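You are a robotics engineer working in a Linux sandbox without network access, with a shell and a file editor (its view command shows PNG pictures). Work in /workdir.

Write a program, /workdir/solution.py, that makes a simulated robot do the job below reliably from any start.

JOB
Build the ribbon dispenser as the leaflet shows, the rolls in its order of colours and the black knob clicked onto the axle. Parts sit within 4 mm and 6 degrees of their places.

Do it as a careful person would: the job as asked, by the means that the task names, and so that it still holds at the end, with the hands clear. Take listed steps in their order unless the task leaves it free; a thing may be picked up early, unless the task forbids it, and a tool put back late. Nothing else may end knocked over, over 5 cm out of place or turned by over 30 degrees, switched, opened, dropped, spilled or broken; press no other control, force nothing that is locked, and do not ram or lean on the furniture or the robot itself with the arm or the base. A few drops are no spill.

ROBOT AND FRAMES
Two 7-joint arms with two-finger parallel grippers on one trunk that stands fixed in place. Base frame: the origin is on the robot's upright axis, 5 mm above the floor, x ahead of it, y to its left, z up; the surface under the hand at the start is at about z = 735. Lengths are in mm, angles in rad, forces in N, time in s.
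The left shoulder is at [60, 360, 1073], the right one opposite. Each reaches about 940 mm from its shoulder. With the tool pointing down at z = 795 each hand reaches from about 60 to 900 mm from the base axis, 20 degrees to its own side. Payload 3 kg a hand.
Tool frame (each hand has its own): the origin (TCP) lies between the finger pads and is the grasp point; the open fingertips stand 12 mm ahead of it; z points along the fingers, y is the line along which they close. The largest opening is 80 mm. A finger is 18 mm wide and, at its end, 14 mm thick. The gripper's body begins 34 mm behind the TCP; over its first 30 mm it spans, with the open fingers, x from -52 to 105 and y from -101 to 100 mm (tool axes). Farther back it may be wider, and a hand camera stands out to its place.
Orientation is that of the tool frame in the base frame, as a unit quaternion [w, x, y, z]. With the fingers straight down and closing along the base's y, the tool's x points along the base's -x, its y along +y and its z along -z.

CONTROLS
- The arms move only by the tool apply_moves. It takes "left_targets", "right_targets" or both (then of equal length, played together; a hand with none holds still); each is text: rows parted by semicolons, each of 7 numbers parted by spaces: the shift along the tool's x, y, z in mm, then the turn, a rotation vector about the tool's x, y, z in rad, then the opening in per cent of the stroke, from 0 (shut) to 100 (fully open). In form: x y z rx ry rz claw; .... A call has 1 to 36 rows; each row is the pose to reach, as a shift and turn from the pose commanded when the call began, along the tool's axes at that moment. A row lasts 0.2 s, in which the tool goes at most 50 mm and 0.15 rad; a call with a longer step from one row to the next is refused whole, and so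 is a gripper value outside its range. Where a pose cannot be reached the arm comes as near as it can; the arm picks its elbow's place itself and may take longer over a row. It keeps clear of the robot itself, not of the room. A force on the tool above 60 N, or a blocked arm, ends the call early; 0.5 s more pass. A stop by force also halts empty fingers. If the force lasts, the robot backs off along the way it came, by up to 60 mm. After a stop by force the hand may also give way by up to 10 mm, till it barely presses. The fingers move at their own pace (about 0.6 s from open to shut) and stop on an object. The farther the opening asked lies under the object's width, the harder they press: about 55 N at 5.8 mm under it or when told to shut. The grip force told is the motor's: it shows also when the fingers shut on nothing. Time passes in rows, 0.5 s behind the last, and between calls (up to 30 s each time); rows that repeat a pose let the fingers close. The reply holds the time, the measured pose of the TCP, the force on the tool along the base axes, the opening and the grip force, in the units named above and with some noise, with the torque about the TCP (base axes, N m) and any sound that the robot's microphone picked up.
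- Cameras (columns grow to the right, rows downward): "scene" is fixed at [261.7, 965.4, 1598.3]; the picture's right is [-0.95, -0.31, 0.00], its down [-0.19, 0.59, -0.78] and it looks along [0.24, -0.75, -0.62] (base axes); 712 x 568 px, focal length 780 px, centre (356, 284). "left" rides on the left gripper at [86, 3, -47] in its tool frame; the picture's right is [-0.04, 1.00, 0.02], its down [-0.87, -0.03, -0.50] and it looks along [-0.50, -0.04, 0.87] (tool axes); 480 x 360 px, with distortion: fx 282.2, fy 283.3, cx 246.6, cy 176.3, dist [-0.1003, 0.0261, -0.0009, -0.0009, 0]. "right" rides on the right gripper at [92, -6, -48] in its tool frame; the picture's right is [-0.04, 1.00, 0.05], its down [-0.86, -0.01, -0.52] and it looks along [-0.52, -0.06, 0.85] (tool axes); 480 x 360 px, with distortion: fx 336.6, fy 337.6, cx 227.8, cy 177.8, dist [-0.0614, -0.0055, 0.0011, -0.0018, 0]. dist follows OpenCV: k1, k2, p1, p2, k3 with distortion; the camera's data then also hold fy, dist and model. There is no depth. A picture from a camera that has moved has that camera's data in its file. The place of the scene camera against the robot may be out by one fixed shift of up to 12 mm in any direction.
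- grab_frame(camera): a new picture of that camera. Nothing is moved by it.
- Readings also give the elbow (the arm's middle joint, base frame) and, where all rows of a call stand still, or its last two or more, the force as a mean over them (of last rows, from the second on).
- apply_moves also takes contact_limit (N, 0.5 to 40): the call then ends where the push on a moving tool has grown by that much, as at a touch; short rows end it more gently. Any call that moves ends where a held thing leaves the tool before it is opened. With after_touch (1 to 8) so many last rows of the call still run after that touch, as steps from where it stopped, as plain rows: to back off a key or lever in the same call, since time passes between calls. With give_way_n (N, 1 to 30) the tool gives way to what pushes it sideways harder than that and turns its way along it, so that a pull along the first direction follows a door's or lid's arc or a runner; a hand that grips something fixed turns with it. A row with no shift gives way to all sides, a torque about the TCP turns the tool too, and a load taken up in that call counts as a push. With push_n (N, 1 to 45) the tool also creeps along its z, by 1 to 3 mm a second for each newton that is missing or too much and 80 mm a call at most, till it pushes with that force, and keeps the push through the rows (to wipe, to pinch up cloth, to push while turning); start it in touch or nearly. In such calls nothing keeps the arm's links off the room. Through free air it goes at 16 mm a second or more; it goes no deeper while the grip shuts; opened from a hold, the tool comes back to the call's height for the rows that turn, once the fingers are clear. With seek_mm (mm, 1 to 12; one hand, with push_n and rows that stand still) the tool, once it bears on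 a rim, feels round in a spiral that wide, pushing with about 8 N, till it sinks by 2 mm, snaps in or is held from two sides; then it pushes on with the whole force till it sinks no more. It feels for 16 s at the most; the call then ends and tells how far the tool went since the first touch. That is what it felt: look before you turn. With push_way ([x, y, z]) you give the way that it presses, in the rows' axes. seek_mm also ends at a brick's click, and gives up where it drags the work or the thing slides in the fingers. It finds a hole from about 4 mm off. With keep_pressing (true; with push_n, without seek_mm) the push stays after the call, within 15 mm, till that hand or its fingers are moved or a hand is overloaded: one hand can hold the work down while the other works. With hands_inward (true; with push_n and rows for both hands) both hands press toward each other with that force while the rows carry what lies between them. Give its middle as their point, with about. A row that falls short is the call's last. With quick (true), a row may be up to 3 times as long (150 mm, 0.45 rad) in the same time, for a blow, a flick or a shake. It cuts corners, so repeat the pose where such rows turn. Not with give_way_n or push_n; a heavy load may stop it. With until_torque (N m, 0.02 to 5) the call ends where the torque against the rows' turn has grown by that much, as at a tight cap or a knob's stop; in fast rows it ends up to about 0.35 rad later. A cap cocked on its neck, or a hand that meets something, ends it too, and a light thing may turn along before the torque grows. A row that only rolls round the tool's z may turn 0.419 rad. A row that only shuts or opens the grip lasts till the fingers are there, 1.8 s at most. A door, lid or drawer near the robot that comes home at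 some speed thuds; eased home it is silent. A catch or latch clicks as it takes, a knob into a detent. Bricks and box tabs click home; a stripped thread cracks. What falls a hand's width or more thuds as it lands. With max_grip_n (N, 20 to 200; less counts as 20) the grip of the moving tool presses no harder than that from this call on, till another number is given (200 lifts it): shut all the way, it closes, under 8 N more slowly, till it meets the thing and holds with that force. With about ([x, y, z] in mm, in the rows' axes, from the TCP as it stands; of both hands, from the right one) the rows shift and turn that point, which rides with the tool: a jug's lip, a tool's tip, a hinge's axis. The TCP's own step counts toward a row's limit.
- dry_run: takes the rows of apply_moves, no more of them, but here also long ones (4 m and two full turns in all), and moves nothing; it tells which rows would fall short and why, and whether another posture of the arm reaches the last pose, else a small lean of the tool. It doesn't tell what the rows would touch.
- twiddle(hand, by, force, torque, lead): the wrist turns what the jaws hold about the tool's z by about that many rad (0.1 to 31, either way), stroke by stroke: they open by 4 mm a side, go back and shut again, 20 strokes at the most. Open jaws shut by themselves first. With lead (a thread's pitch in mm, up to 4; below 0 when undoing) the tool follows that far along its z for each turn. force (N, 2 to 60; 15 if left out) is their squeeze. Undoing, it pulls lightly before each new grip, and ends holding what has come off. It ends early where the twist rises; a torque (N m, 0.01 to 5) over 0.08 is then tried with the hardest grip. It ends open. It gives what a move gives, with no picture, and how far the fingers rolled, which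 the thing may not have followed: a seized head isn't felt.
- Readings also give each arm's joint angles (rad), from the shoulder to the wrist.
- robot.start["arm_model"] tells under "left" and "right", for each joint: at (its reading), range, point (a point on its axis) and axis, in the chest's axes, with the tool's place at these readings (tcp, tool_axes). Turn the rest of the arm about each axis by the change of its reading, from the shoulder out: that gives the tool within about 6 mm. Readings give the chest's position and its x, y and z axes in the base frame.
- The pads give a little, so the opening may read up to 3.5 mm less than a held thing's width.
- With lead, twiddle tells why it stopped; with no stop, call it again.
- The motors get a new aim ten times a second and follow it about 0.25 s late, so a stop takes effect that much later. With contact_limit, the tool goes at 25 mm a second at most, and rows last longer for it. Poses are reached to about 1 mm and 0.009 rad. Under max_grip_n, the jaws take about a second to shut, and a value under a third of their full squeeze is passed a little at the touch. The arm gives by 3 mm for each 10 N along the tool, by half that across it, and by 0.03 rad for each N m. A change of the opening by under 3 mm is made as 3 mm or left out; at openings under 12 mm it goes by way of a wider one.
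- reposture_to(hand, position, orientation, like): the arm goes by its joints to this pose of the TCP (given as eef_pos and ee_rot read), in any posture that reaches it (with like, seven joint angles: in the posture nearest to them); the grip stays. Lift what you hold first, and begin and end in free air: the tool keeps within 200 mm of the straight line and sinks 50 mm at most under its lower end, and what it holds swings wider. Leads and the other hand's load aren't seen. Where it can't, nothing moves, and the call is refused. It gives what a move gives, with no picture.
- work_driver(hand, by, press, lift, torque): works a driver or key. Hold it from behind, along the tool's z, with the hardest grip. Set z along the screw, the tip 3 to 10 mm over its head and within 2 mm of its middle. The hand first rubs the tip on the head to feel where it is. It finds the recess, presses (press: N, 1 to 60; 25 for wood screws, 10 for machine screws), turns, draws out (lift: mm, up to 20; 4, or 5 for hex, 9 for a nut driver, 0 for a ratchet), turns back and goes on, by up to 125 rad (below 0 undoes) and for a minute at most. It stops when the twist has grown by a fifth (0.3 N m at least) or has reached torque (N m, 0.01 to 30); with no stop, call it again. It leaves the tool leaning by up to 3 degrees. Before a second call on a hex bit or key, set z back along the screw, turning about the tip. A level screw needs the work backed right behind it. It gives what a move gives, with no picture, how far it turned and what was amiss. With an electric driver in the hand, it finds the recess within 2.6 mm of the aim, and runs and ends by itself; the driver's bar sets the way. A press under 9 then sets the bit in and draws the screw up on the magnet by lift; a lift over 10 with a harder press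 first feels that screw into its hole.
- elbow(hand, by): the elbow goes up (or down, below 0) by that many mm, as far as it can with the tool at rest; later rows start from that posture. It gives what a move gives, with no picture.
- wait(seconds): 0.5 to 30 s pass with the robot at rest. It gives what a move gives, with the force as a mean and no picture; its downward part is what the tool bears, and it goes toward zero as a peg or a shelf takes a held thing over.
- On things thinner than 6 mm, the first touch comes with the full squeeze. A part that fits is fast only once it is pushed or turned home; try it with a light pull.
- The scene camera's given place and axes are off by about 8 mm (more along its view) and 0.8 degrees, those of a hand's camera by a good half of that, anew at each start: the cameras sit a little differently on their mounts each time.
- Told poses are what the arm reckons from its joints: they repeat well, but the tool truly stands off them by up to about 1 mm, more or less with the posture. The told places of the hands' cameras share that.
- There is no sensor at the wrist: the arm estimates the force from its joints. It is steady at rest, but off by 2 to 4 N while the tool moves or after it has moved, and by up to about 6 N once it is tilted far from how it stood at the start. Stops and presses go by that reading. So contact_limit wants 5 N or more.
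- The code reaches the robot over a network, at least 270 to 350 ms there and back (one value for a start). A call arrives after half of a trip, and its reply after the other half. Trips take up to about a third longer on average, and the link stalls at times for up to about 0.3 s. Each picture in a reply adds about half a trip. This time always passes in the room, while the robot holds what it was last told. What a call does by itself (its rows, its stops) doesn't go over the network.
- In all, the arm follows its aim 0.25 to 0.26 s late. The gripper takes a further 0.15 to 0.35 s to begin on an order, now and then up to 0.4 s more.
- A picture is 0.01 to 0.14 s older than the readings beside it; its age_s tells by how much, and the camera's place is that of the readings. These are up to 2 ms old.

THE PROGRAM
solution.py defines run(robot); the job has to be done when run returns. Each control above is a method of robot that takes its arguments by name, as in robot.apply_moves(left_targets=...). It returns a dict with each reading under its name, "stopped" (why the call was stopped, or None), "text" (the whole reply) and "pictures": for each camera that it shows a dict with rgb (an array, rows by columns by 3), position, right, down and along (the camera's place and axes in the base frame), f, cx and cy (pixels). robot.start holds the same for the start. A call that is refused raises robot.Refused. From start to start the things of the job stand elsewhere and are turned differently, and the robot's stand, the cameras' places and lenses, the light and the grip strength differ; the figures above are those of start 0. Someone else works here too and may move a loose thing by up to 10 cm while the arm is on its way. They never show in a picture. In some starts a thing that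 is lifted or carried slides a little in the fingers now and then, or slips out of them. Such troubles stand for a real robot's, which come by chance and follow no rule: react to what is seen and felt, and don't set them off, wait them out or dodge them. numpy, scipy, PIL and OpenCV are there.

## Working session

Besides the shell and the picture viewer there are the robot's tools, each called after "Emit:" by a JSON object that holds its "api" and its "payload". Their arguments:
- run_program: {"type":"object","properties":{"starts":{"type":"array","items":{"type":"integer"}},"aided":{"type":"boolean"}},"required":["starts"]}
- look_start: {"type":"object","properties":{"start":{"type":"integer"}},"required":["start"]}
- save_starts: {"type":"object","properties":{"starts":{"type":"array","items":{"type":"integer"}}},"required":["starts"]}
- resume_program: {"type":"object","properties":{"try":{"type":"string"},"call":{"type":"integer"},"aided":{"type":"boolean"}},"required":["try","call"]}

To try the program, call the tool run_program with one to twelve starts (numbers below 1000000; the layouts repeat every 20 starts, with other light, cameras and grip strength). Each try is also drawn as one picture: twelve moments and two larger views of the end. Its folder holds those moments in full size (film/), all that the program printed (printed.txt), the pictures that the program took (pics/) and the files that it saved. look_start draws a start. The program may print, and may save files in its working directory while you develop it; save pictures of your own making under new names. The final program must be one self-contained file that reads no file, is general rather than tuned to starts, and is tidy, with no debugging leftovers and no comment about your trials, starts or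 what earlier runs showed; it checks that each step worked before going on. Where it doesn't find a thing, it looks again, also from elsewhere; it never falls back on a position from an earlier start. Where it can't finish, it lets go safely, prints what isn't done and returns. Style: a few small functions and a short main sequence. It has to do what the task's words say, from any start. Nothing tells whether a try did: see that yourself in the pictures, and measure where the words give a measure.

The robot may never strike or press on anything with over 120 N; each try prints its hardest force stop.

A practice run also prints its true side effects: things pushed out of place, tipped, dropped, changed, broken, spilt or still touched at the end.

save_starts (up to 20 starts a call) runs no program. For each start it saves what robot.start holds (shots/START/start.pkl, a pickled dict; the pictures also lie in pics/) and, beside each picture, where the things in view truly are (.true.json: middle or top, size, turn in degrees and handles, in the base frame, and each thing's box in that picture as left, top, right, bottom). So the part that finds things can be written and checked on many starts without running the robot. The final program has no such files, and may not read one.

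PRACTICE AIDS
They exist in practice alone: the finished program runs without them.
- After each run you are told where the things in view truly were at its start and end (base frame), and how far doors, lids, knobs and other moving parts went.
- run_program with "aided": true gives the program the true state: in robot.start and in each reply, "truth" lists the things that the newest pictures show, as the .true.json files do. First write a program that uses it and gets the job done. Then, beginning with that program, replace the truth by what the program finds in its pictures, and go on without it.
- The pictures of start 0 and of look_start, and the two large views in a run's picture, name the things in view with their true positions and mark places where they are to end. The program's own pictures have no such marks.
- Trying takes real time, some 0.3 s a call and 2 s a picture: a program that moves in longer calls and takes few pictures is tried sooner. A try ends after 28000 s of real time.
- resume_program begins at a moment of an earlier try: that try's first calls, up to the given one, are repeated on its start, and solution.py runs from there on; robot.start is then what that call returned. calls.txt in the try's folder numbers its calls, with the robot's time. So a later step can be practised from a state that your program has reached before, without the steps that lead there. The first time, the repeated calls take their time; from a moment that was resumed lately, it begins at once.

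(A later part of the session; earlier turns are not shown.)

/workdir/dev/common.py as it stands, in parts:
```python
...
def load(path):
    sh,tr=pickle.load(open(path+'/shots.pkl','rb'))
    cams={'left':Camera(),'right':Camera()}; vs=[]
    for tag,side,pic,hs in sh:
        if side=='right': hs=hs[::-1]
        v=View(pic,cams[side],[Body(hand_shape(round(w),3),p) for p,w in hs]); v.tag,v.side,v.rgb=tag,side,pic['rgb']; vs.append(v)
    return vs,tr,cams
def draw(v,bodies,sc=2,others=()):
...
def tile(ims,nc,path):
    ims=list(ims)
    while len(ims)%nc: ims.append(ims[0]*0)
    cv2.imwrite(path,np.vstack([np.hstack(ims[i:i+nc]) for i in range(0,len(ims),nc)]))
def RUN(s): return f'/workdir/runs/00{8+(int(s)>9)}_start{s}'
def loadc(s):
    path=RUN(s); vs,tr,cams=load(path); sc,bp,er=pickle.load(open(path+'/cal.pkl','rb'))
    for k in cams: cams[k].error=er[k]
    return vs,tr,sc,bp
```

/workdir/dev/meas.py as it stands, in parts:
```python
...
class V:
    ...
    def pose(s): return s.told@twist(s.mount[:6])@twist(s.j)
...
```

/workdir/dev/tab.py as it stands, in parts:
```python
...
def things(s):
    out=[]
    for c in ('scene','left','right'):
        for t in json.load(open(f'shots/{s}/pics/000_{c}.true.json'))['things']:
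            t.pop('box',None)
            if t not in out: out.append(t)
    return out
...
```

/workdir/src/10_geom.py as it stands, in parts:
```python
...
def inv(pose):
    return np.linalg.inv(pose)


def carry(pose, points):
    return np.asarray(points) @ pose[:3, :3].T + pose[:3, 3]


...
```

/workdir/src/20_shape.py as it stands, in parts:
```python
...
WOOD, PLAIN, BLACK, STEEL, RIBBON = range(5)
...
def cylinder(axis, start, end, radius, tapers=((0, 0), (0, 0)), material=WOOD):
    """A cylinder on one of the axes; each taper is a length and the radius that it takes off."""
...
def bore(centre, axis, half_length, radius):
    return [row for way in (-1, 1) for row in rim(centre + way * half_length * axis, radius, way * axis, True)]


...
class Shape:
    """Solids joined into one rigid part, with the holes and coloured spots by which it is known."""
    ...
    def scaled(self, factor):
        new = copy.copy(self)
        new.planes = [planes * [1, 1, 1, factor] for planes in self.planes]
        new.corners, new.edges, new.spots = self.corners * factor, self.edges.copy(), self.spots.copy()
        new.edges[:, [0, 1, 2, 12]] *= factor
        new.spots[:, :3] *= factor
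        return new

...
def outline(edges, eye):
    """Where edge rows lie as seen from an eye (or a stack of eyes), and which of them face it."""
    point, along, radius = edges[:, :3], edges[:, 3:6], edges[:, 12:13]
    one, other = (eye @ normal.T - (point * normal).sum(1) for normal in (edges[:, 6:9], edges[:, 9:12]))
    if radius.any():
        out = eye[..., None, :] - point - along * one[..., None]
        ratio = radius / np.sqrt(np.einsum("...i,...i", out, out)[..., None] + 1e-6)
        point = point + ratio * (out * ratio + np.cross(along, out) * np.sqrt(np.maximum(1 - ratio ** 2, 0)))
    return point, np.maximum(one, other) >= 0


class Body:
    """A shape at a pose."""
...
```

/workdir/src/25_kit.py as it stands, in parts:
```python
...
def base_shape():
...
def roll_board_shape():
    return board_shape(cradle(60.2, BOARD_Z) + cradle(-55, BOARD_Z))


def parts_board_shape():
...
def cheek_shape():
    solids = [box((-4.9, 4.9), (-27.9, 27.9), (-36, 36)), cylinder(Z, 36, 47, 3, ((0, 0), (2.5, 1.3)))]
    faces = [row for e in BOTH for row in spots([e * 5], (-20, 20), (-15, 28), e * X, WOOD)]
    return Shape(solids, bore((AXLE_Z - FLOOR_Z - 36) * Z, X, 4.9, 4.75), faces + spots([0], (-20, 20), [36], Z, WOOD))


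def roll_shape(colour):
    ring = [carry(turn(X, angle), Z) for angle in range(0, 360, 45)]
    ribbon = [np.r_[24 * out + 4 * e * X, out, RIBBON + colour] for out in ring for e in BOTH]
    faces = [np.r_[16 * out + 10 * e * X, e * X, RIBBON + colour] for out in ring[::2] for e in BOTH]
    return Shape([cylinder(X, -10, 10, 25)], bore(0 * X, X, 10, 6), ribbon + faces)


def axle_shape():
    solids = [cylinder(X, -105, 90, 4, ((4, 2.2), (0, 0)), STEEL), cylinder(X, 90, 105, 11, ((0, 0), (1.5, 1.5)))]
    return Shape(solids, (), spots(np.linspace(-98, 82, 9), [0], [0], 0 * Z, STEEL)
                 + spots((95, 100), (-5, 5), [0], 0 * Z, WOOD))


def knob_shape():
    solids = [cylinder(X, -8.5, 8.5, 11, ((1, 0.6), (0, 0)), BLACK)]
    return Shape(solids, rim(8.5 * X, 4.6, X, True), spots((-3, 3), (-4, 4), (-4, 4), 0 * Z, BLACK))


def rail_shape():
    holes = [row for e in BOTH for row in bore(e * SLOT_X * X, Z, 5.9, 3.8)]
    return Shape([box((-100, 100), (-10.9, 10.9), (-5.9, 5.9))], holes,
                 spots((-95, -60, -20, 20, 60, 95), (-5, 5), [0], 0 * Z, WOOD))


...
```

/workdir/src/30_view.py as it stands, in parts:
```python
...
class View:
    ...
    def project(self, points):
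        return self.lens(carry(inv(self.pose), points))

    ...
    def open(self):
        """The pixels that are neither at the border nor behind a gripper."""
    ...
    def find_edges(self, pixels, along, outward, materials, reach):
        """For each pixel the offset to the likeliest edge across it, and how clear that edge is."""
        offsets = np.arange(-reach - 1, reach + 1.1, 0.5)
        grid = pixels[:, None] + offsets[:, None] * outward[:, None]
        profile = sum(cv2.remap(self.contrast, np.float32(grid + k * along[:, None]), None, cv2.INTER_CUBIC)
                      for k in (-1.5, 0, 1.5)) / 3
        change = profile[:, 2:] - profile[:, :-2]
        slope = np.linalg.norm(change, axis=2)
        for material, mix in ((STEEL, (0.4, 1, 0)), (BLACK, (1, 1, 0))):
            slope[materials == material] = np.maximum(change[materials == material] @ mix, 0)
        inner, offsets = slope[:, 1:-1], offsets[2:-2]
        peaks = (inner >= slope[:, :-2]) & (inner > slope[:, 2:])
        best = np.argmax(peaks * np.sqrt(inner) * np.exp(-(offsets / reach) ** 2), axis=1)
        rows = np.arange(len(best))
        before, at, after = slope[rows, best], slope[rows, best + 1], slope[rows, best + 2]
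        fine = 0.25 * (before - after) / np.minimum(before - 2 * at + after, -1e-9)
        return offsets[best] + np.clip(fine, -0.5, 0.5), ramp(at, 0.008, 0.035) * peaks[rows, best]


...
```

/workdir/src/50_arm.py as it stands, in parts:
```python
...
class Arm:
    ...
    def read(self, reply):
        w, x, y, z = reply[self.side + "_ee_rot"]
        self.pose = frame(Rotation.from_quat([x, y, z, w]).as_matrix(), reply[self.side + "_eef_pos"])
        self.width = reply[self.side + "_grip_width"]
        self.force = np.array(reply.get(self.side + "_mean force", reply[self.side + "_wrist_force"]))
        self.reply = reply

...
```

```bash
cd /workdir && cat > dev/t6.py <<'EOF'
exec(open('/workdir/dev/common.py').read())
ims=[]
for s in sys.argv[2:]:
    vs,tr,sc,bp=loadc(s); ps=pickle.load(open(RUN(s)+'/things.pkl','rb'))
    shapes=[base_shape(),roll_board_shape(),parts_board_shape()]+[roll_shape(k) for k in range(6)]+[cheek_shape()]*2+[knob_shape(),rail_shape(),axle_shape()]
    B=[Body(sh.scaled(sc),p) for sh,p in zip(shapes,ps)]
    name=sys.argv[1]; use=[v for v in vs if v.tag==name]; bs=B[3:9] if 'roll' in name else B[11:12]
    fit({b:LOOSE for b in bs},use,B)
    for b in bs:
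        t=min((t for t in tr if t['name']==name),key=lambda t:np.linalg.norm(b.pose[:3,3]-t['centre']))
        print(s,b.pose[:3,3]-t['centre'],round(b.support,2),np.array(t['size'])/sc,carry(inv(B[1].pose),b.pose[:3,3])/sc)
    for v in use[:2]:
        b=min(bs,key=lambda b:np.linalg.norm(v.project(b.pose[:3,3])-(240,160))); c=(v.size-v.project(b.pose[:3,3]))*4
        ims.append(cv2.getRectSubPix(draw(v,[b],4,B),(480,480),tuple(c)))
tile(ims,4,'dev/a.png')
EOF
python3 dev/t6.py 'ribbon roll' 0 3 6 9
```

```text
0 [ 0.49  0.65 -2.66] 0.83 [49.75 49.75 20.55] [-39.27  61.07  29.38]
0 [-0.36 -0.39 -2.88] 0.7 [49.75 49.75 20.55] [-12.11 -55.4   29.14]
0 [-0.6  -0.81 -2.69] 0.78 [49.75 49.75 20.55] [-64.76 -55.51  29.34]
0 [-0.53  0.64 -2.27] 0.72 [49.75 49.75 20.55] [ 38.78 -55.64  29.79]
0 [ 0.57  1.33 -2.53] 0.69 [49.75 49.75 20.55] [12.   61.09 29.52]
0 [ 1.28  0.06 -3.15] 0.84 [49.75 49.75 20.55] [92.66 46.88 26.69]
3 [-1.    0.18 -1.67] 0.72 [49.95 49.95 20.57] [ 38.52 -55.96  30.8 ]
3 [-0.59 -0.79 -4.69] 0.63 [49.95 49.95 20.57] [-11.74 -56.01  28.82]
3 [ 1.27  0.11 -4.34] 0.71 [49.95 49.95 20.57] [13.19 61.77 28.19]
3 [ 0.89  0.36 -1.64] 0.68 [49.95 49.95 20.57] [-39.16  60.72  30.84]
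3 [-2.51  0.94 -5.67] 0.74 [49.95 49.95 20.57] [-66.44 -57.84  26.88]
3 [ 0.6   1.19 -1.19] 0.73 [49.95 49.95 20.57] [64.44 60.68 31.28]
6 [ 0.39 -0.21 -3.58] 0.68 [50.1  50.1  20.25] [-40.56  61.81  28.68]
6 [ 1.34  0.12 -6.62] 0.54 [50.1  50.1  20.25] [-14.07 -53.02  25.44]
6 [ 1.17 -1.45 -6.94] 0.76 [50.1  50.1  20.25] [65.29 63.06 25.1 ]
6 [-1.17 -0.76 -3.1 ] 0.63 [50.1  50.1  20.25] [ 39.03 -56.03  29.19]
6 [ 1.45  1.41 -7.26] 0.66 [50.1  50.1  20.25] [-67.71 -53.63  24.77]
6 [ 1.01 -1.01 -3.69] 0.74 [50.1  50.1  20.25] [12.55 62.15 28.57]
9 [ 0.76  0.96 -3.04] 0.74 [50.03 50.03 20.01] [-40.16  61.75  29.21]
9 [ 0.13 -1.03 -1.58] 0.6 [50.03 50.03 20.01] [13.9  60.45 30.66]
9 [-0.33 -1.38 -3.57] 0.66 [50.03 50.03 20.01] [-63.95 -55.05  28.68]
9 [-0.42 -1.17 -3.33] 0.71 [50.03 50.03 20.01] [ 39.95 -55.56  28.9 ]
9 [ 0.58 -0.72 -2.63] 0.7 [50.03 50.03 20.01] [65.63 61.19 29.61]
9 [-0.34  0.29 -4.04] 0.72 [50.03 50.03 20.01] [-13.58 -54.81  28.2 ]
```

View /workdir/dev/a.png

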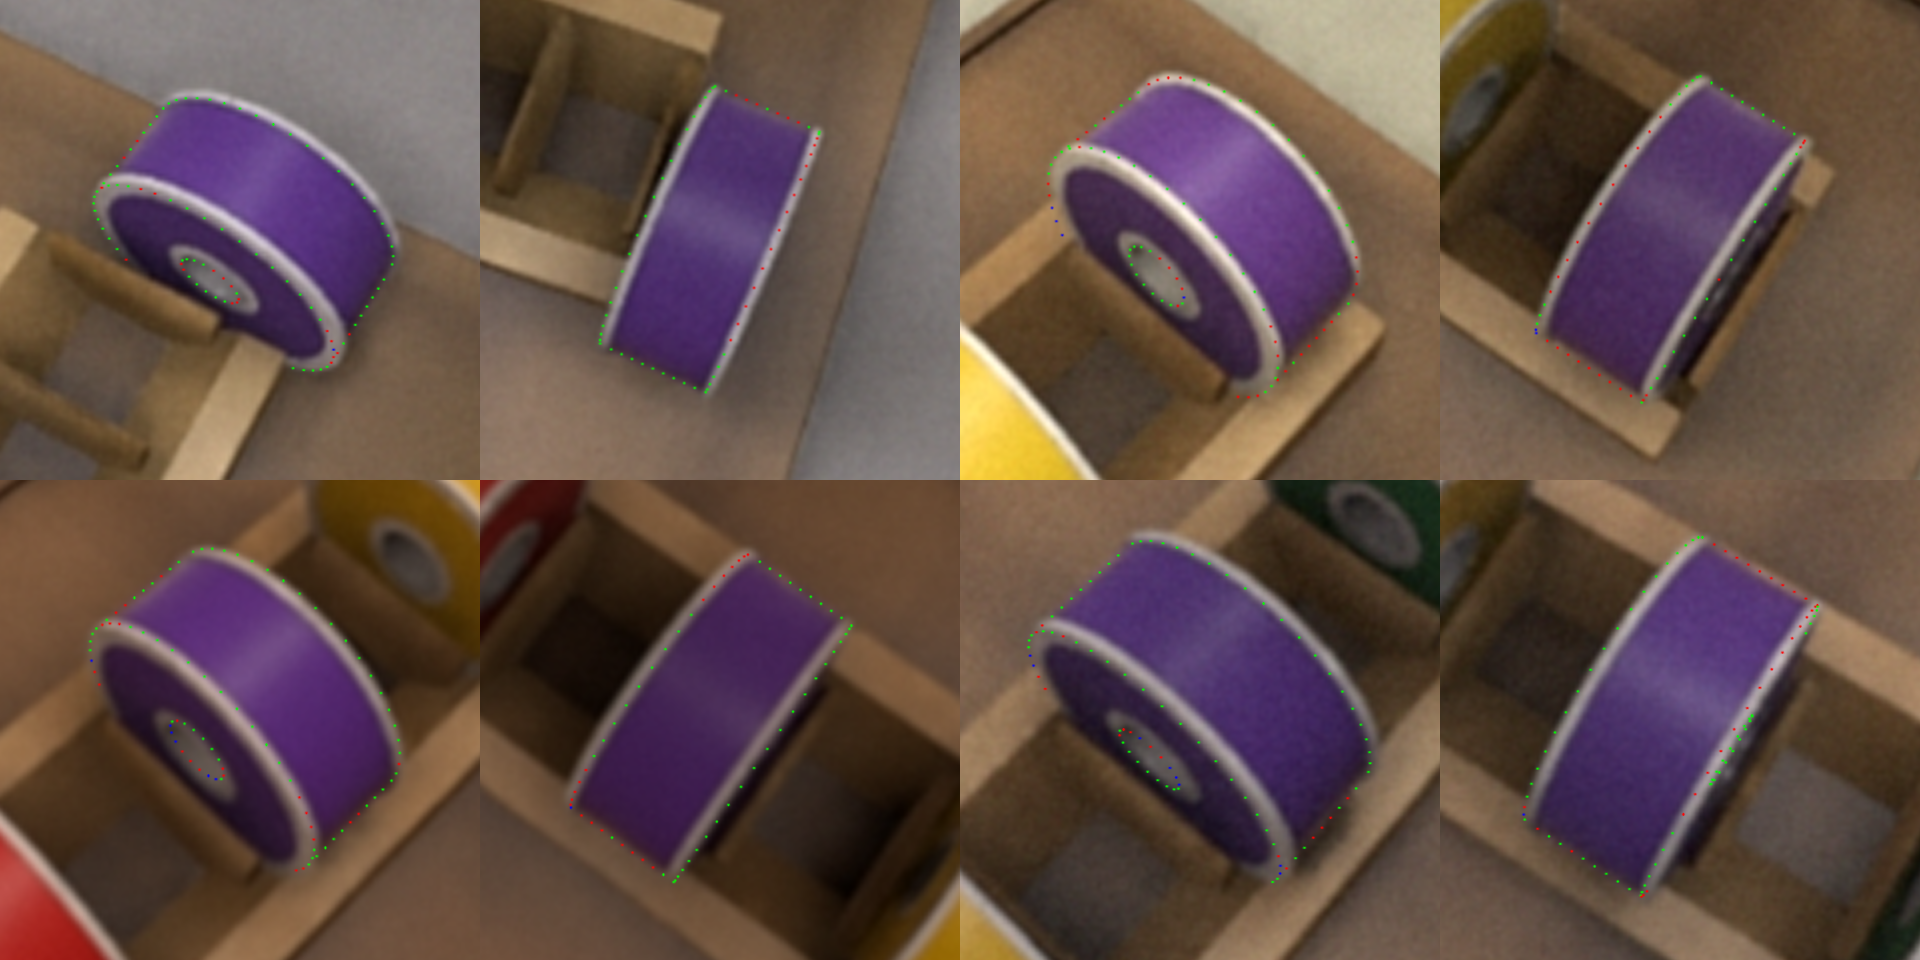

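```bash
cd /workdir && python3 - <<'EOF'
s=open('src/20_shape.py').read()
s=s.replace("    return point, np.maximum(one, other) >= 0\n","    return point, (np.maximum(one, other) >= 0) & ((edges[:, 13] == WOOD) | (one * other <= 0))\n")
s=s.replace('''    """Where edge rows lie as seen from an eye (or a stack of eyes), and which of them face it."""''','''    """Where edge rows lie as seen from an eye (or a stack of eyes), and which show; creases do in wood only."""''')
open('src/20_shape.py','w').write(s)
s=open('src/25_kit.py').read()
s=s.replace("    return Shape([cylinder(X, -10, 10, 25)], bore(0 * X, X, 10, 6), ribbon + faces)","""    flanges = [cylinder(X, x - 0.8, x + 0.8, 25, material=PLAIN) for x in (-9.1, 9.1)]
    return Shape([cylinder(X, -9, 9, 23.8)] + flanges, bore(0 * X, X, 10, 8.9), ribbon + faces)""")
open('src/25_kit.py','w').write(s)
s=open('src/30_view.py').read()
s=s.replace("(BLACK, (1, 1, 0))):","(BLACK, (1, 1, 0)), (PLAIN, (-1, 0.25, 0))):")
open('src/30_view.py','w').write(s)
EOF
python3 dev/t6.py 'black end knob' 0 3 6 7; cp dev/a.png dev/b.png; python3 dev/t6.py 'ribbon roll' 0 3 6 9; python3 -c "
import cv2,numpy as np
cv2.imwrite('dev/a.png',cv2.resize(np.vstack([cv2.imread('dev/a.png')[:480],cv2.imread('dev/b.png')[100:380],cv2.imread('dev/b.png')[580:860]]),None,fx=.8,fy=.8,interpolation=cv2.INTER_AREA))"
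```

```text
0 [ 0.21  0.36 -0.83] 0.82 [21.63 21.63 17.3 ] [702.48 -53.42  12.95]
3 [ 0.09 -0.25 -0.62] 0.84 [22.53 22.53 16.65] [631.04 173.02  13.25]
6 [ 0.55 -0.51 -1.03] 0.86 [22.38 22.38 17.05] [789.83  42.34   5.81]
7 [ 0.34 -0.08 -1.97] 0.84 [22.55 22.55 17.18] [655.25 344.1   12.54]
0 [-1.51 -0.18  2.15] 0.74 [49.75 49.75 20.55] [-38.52  58.85  34.58]
0 [ 0.02 -1.11  2.52] 0.6 [49.75 49.75 20.55] [-11.3  -55.04  34.97]
0 [-0.5  -3.23  3.77] 0.54 [49.75 49.75 20.55] [-62.14 -55.56  36.33]
0 [-0.04  0.41  1.94] 0.82 [49.75 49.75 20.55] [ 39.07 -55.12  34.35]
0 [-1.19  0.28  2.1 ] 0.76 [49.75 49.75 20.55] [13.02 59.11 34.52]
0 [-1.04  0.95  2.26] 0.85 [49.75 49.75 20.55] [91.53 44.43 32.53]
3 [ 0.29 -0.04  1.36] 0.82 [49.95 49.95 20.57] [ 38.6  -54.68  33.76]
3 [ 0.99 -0.41  0.26] 0.78 [49.95 49.95 20.57] [-12.27 -54.51  33.67]
3 [-0.48  0.31  1.71] 0.7 [49.95 49.95 20.57] [13.17 60.04 34.12]
3 [0.17 0.46 1.45] 0.75 [49.95 49.95 20.57] [-39.18  60.01  33.86]
3 [ 0.96 -1.21  2.6 ] 0.77 [49.95 49.95 20.57] [-64.71 -54.24  34.98]
3 [-0.03  1.4   1.47] 0.72 [49.95 49.95 20.57] [64.31 60.05 33.89]
6 [-0.66 -1.36  1.47] 0.77 [50.1  50.1  20.25] [-39.37  60.66  34.07]
6 [ 1.26 -0.46  1.47] 0.77 [50.1  50.1  20.25] [-13.46 -53.13  34.06]
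6 [-0.92  0.09  1.75] 0.8 [50.1  50.1  20.25] [63.59 60.88 34.36]
6 [1.4  0.31 1.73] 0.87 [50.1  50.1  20.25] [ 37.96 -53.26  34.34]
6 [ 1.75 -1.11  1.53] 0.73 [50.1  50.1  20.25] [-65.01 -53.39  34.13]
6 [-0.2  -0.49  1.55] 0.8 [50.1  50.1  20.25] [11.95 60.87 34.15]
9 [-1.72  0.44  1.64] 0.69 [50.03 50.03 20.01] [-39.59  59.28  33.89]
9 [-1.02  0.63  1.88] 0.79 [50.03 50.03 20.01] [12.27 59.26 34.12]
9 [-0.19 -0.11  1.18] 0.68 [50.03 50.03 20.01] [-65.23 -54.94  33.42]
9 [0.24 0.51 1.37] 0.77 [50.03 50.03 20.01] [ 38.25 -54.94  33.61]
9 [-1.22  1.02  1.91] 0.74 [50.03 50.03 20.01] [63.93 59.34 34.15]
9 [-0.51  0.77  1.6 ] 0.71 [50.03 50.03 20.01] [-14.06 -54.99  33.85]
```

View /workdir/dev/a.png

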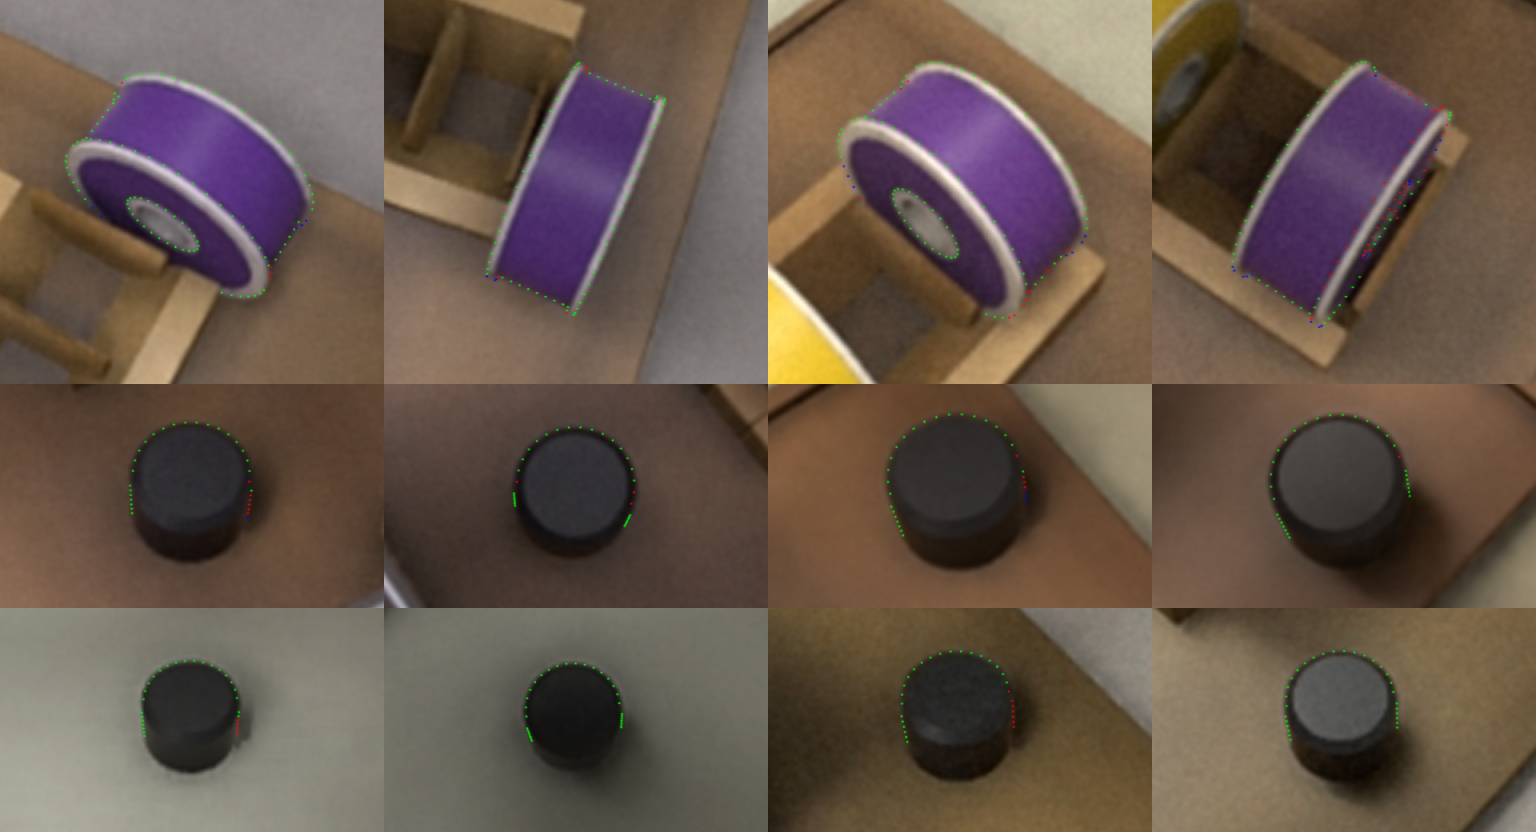

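```bash
cd /workdir && python3 - <<'EOF'
import pickle,numpy as np
s=pickle.load(open('shots/0/start.pkl','rb'))
m=s['arm_model']['left']
print({k:(v if k!='joints' else None) for k,v in m.items()} if isinstance(m,dict) else None)
for j in (m['joints'] if isinstance(m,dict) else m): print(j)
print([k for k in s])
EOF
head -c 1500 runs/009_start10/calls.txt; python3 - <<'EOF'
import sys; sys.path.insert(0,'/workdir/dev')
import os; os.chdir('/workdir')
import pickle
for s in range(20):
    tr=pickle.load(open(f'runs/00{8+(s>9)}_start{s}/shots.pkl','rb'))[1]
    rb=max((t for t in tr if t['name']=='parts board'),key=lambda t:t['centre'][1])
    print(s,[(t['name'][:12],int(t['centre'][0]-rb['centre'][0]),int(t['centre'][1]-rb['centre'][1]),t['size']) for t in tr if not any(w in t['name'] for w in('ribbon','wooden','axle','knob','board','leaflet'))][:4]) if s%4==0 else 0
EOF
```

```text
{'at': [0.11222, -0.33632, 0.13125, 2.41135, 0.04957, 1.06605, 0.21241], 'range': [[-2.86234, 2.86234], [-1.72788, 1.72788], [-2.86234, 2.86234], [0.10472, 3.03687], [-2.86234, 2.86234], [-0.57596, 3.12414], [-3.64774, 2.07694]], 'point': [[60.0, 360.0, 0.0], [60.0, 360.0, 0.0], [-43.6, 371.7, 298.3], [31.9, 352.3, 325.3], [398.4, 269.2, 211.1], [398.4, 269.2, 211.1], [484.2, 250.7, 103.9]], 'axis': [[0.0, 0.0, -1.0], [0.112, 0.9937, 0.0], [0.3279, -0.037, -0.944], [0.2337, 0.9713, 0.0432], [-0.8549, 0.1841, 0.4851], [0.2105, 0.9776, -0.0001], [0.0017, -0.0002, 1.0]], 'slides': [False, False, False, False, False, False, False], 'tcp': [484.1, 250.7, 3.9], 'tool_axes': [[-1.0, -0.0003, 0.0017], [-0.0003, 1.0, 0.0002], [-0.0017, 0.0002, -1.0]]}
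1 1.9 s apply_moves
2 3.9 s apply_moves
3 4.9 s apply_moves
4 5.2 s grab_frame
5 7.2 s apply_moves
6 7.5 s grab_frame
7 10.0 s apply_moves
8 10.3 s grab_frame
9 12.4 s apply_moves
10 12.7 s grab_frame
11 14.5 s apply_moves
12 14.8 s grab_frame
13 15.3 s dry_run
14 18.3 s apply_moves
15 18.6 s grab_frame
16 19.1 s dry_run
17 21.5 s apply_moves
18 21.8 s grab_frame
19 22.3 s dry_run
20 25.5 s apply_moves
21 25.8 s grab_frame
22 26.3 s dry_run
23 28.1 s apply_moves
24 28.4 s grab_frame
25 28.9 s dry_run
26 32.7 s apply_moves
27 33.0 s grab_frame
28 33.5 s dry_run
29 36.4 s apply_moves
30 36.7 s grab_frame
31 37.2 s dry_run
32 41.4 s apply_moves
33 41.7 s grab_frame
34 42.2 s dry_run
35 45.6 s apply_moves
36 45.9 s grab_frame
37 46.4 s dry_run
38 49.8 s apply_moves
39 50.1 s grab_frame
40 50.6 s dry_run
41 54.4 s apply_moves
42 54.7 s grab_frame
43 57.7 s apply_moves
44 58.7 s apply_moves
45 59.0 s grab_frame
46 61.0 s apply_moves
47 61.3 s grab_frame
48 64.5 s apply_moves
49 64.8 s grab_frame
50 67.6 s apply_moves
51 67.9 s grab_frame
52 69.7 s apply_moves
53 70.0 s grab_frame
54 70.5 s dry_run
55 73.7 s apply_moves
56 74.0 s grab_frame
57 74.5 s dry_run
58 77.1 s apply_moves
59 77.4 s grab_frame
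60 77.9 s dry_run
61 81.1 s apply_moves
62 81.4 s grab_frame
63 81.9 s dry_run
64 83.7 s apply_moves
65 84.0 s grab_frame
66 84.5 s dry_run
67 88.3 s apply_moves
68 88.7 s grab_frame
69 89.1 s dry_run
70 91.9 s apply_moves
71 92.2 s grab_frame
72 92.7 s dry_run
73 99.3 s apply_moves
74 Traceback (most recent call last):
  File "<stdin>", line 5, in <module>
KeyError: 'joints'
Traceback (most recent call last):
  File "<stdin>", line 7, in <module>
KeyError: 'size'
```

```bash
cd /workdir && python3 - <<'EOF'
import pickle
seen={}
for s in range(20):
    tr=pickle.load(open(f'runs/00{8+(s>9)}_start{s}/shots.pkl','rb'))[1]
    rb=max((t for t in tr if t['name']=='parts board'),key=lambda t:t['centre'][1])
    for t in tr:
        if 'size' in t and not any(w in t['name'] for w in('ribbon','wooden','axle','knob','board','leaflet')):
            seen.setdefault(t['name'],[]).append((int(t['centre'][0]-rb['centre'][0]),int(t['centre'][1]-rb['centre'][1]),*t['size'],t['foot_top_z'][1]-rb['foot_top_z'][0]))
        elif 'size' not in t: seen.setdefault(t['name']+'*',[t])
import numpy as np
for k,v in seen.items(): print(k,len(v),(np.min(v,0),np.max(v,0)) if k[-1]!='*' else v)
EOF
```

```text
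yellow t-shirt* 1 [{'name': 'yellow t-shirt', 'centre': [860.0, 582.0, 766.0], 'corners': [[762.0, 621.0, 736.0], [926.0, 480.0, 738.0], [959.0, 527.0, 738.0], [817.0, 701.0, 743.0]], 'top_z': 846.0, 'own_corners': [[939.0, 583.0, 736.0], [867.0, 578.0, 736.0], [815.0, 682.0, 736.0], [911.0, 503.0, 736.0]], 'lies_open': 0.2, 'neck': [777.0, 608.0, 740.0], 'at': 2}]
folded blue t-shirt 33 (array([-71., 391., 189., 229.,  21.,  22.]), array([ 43., 466., 189., 229.,  21.,  42.]))
```

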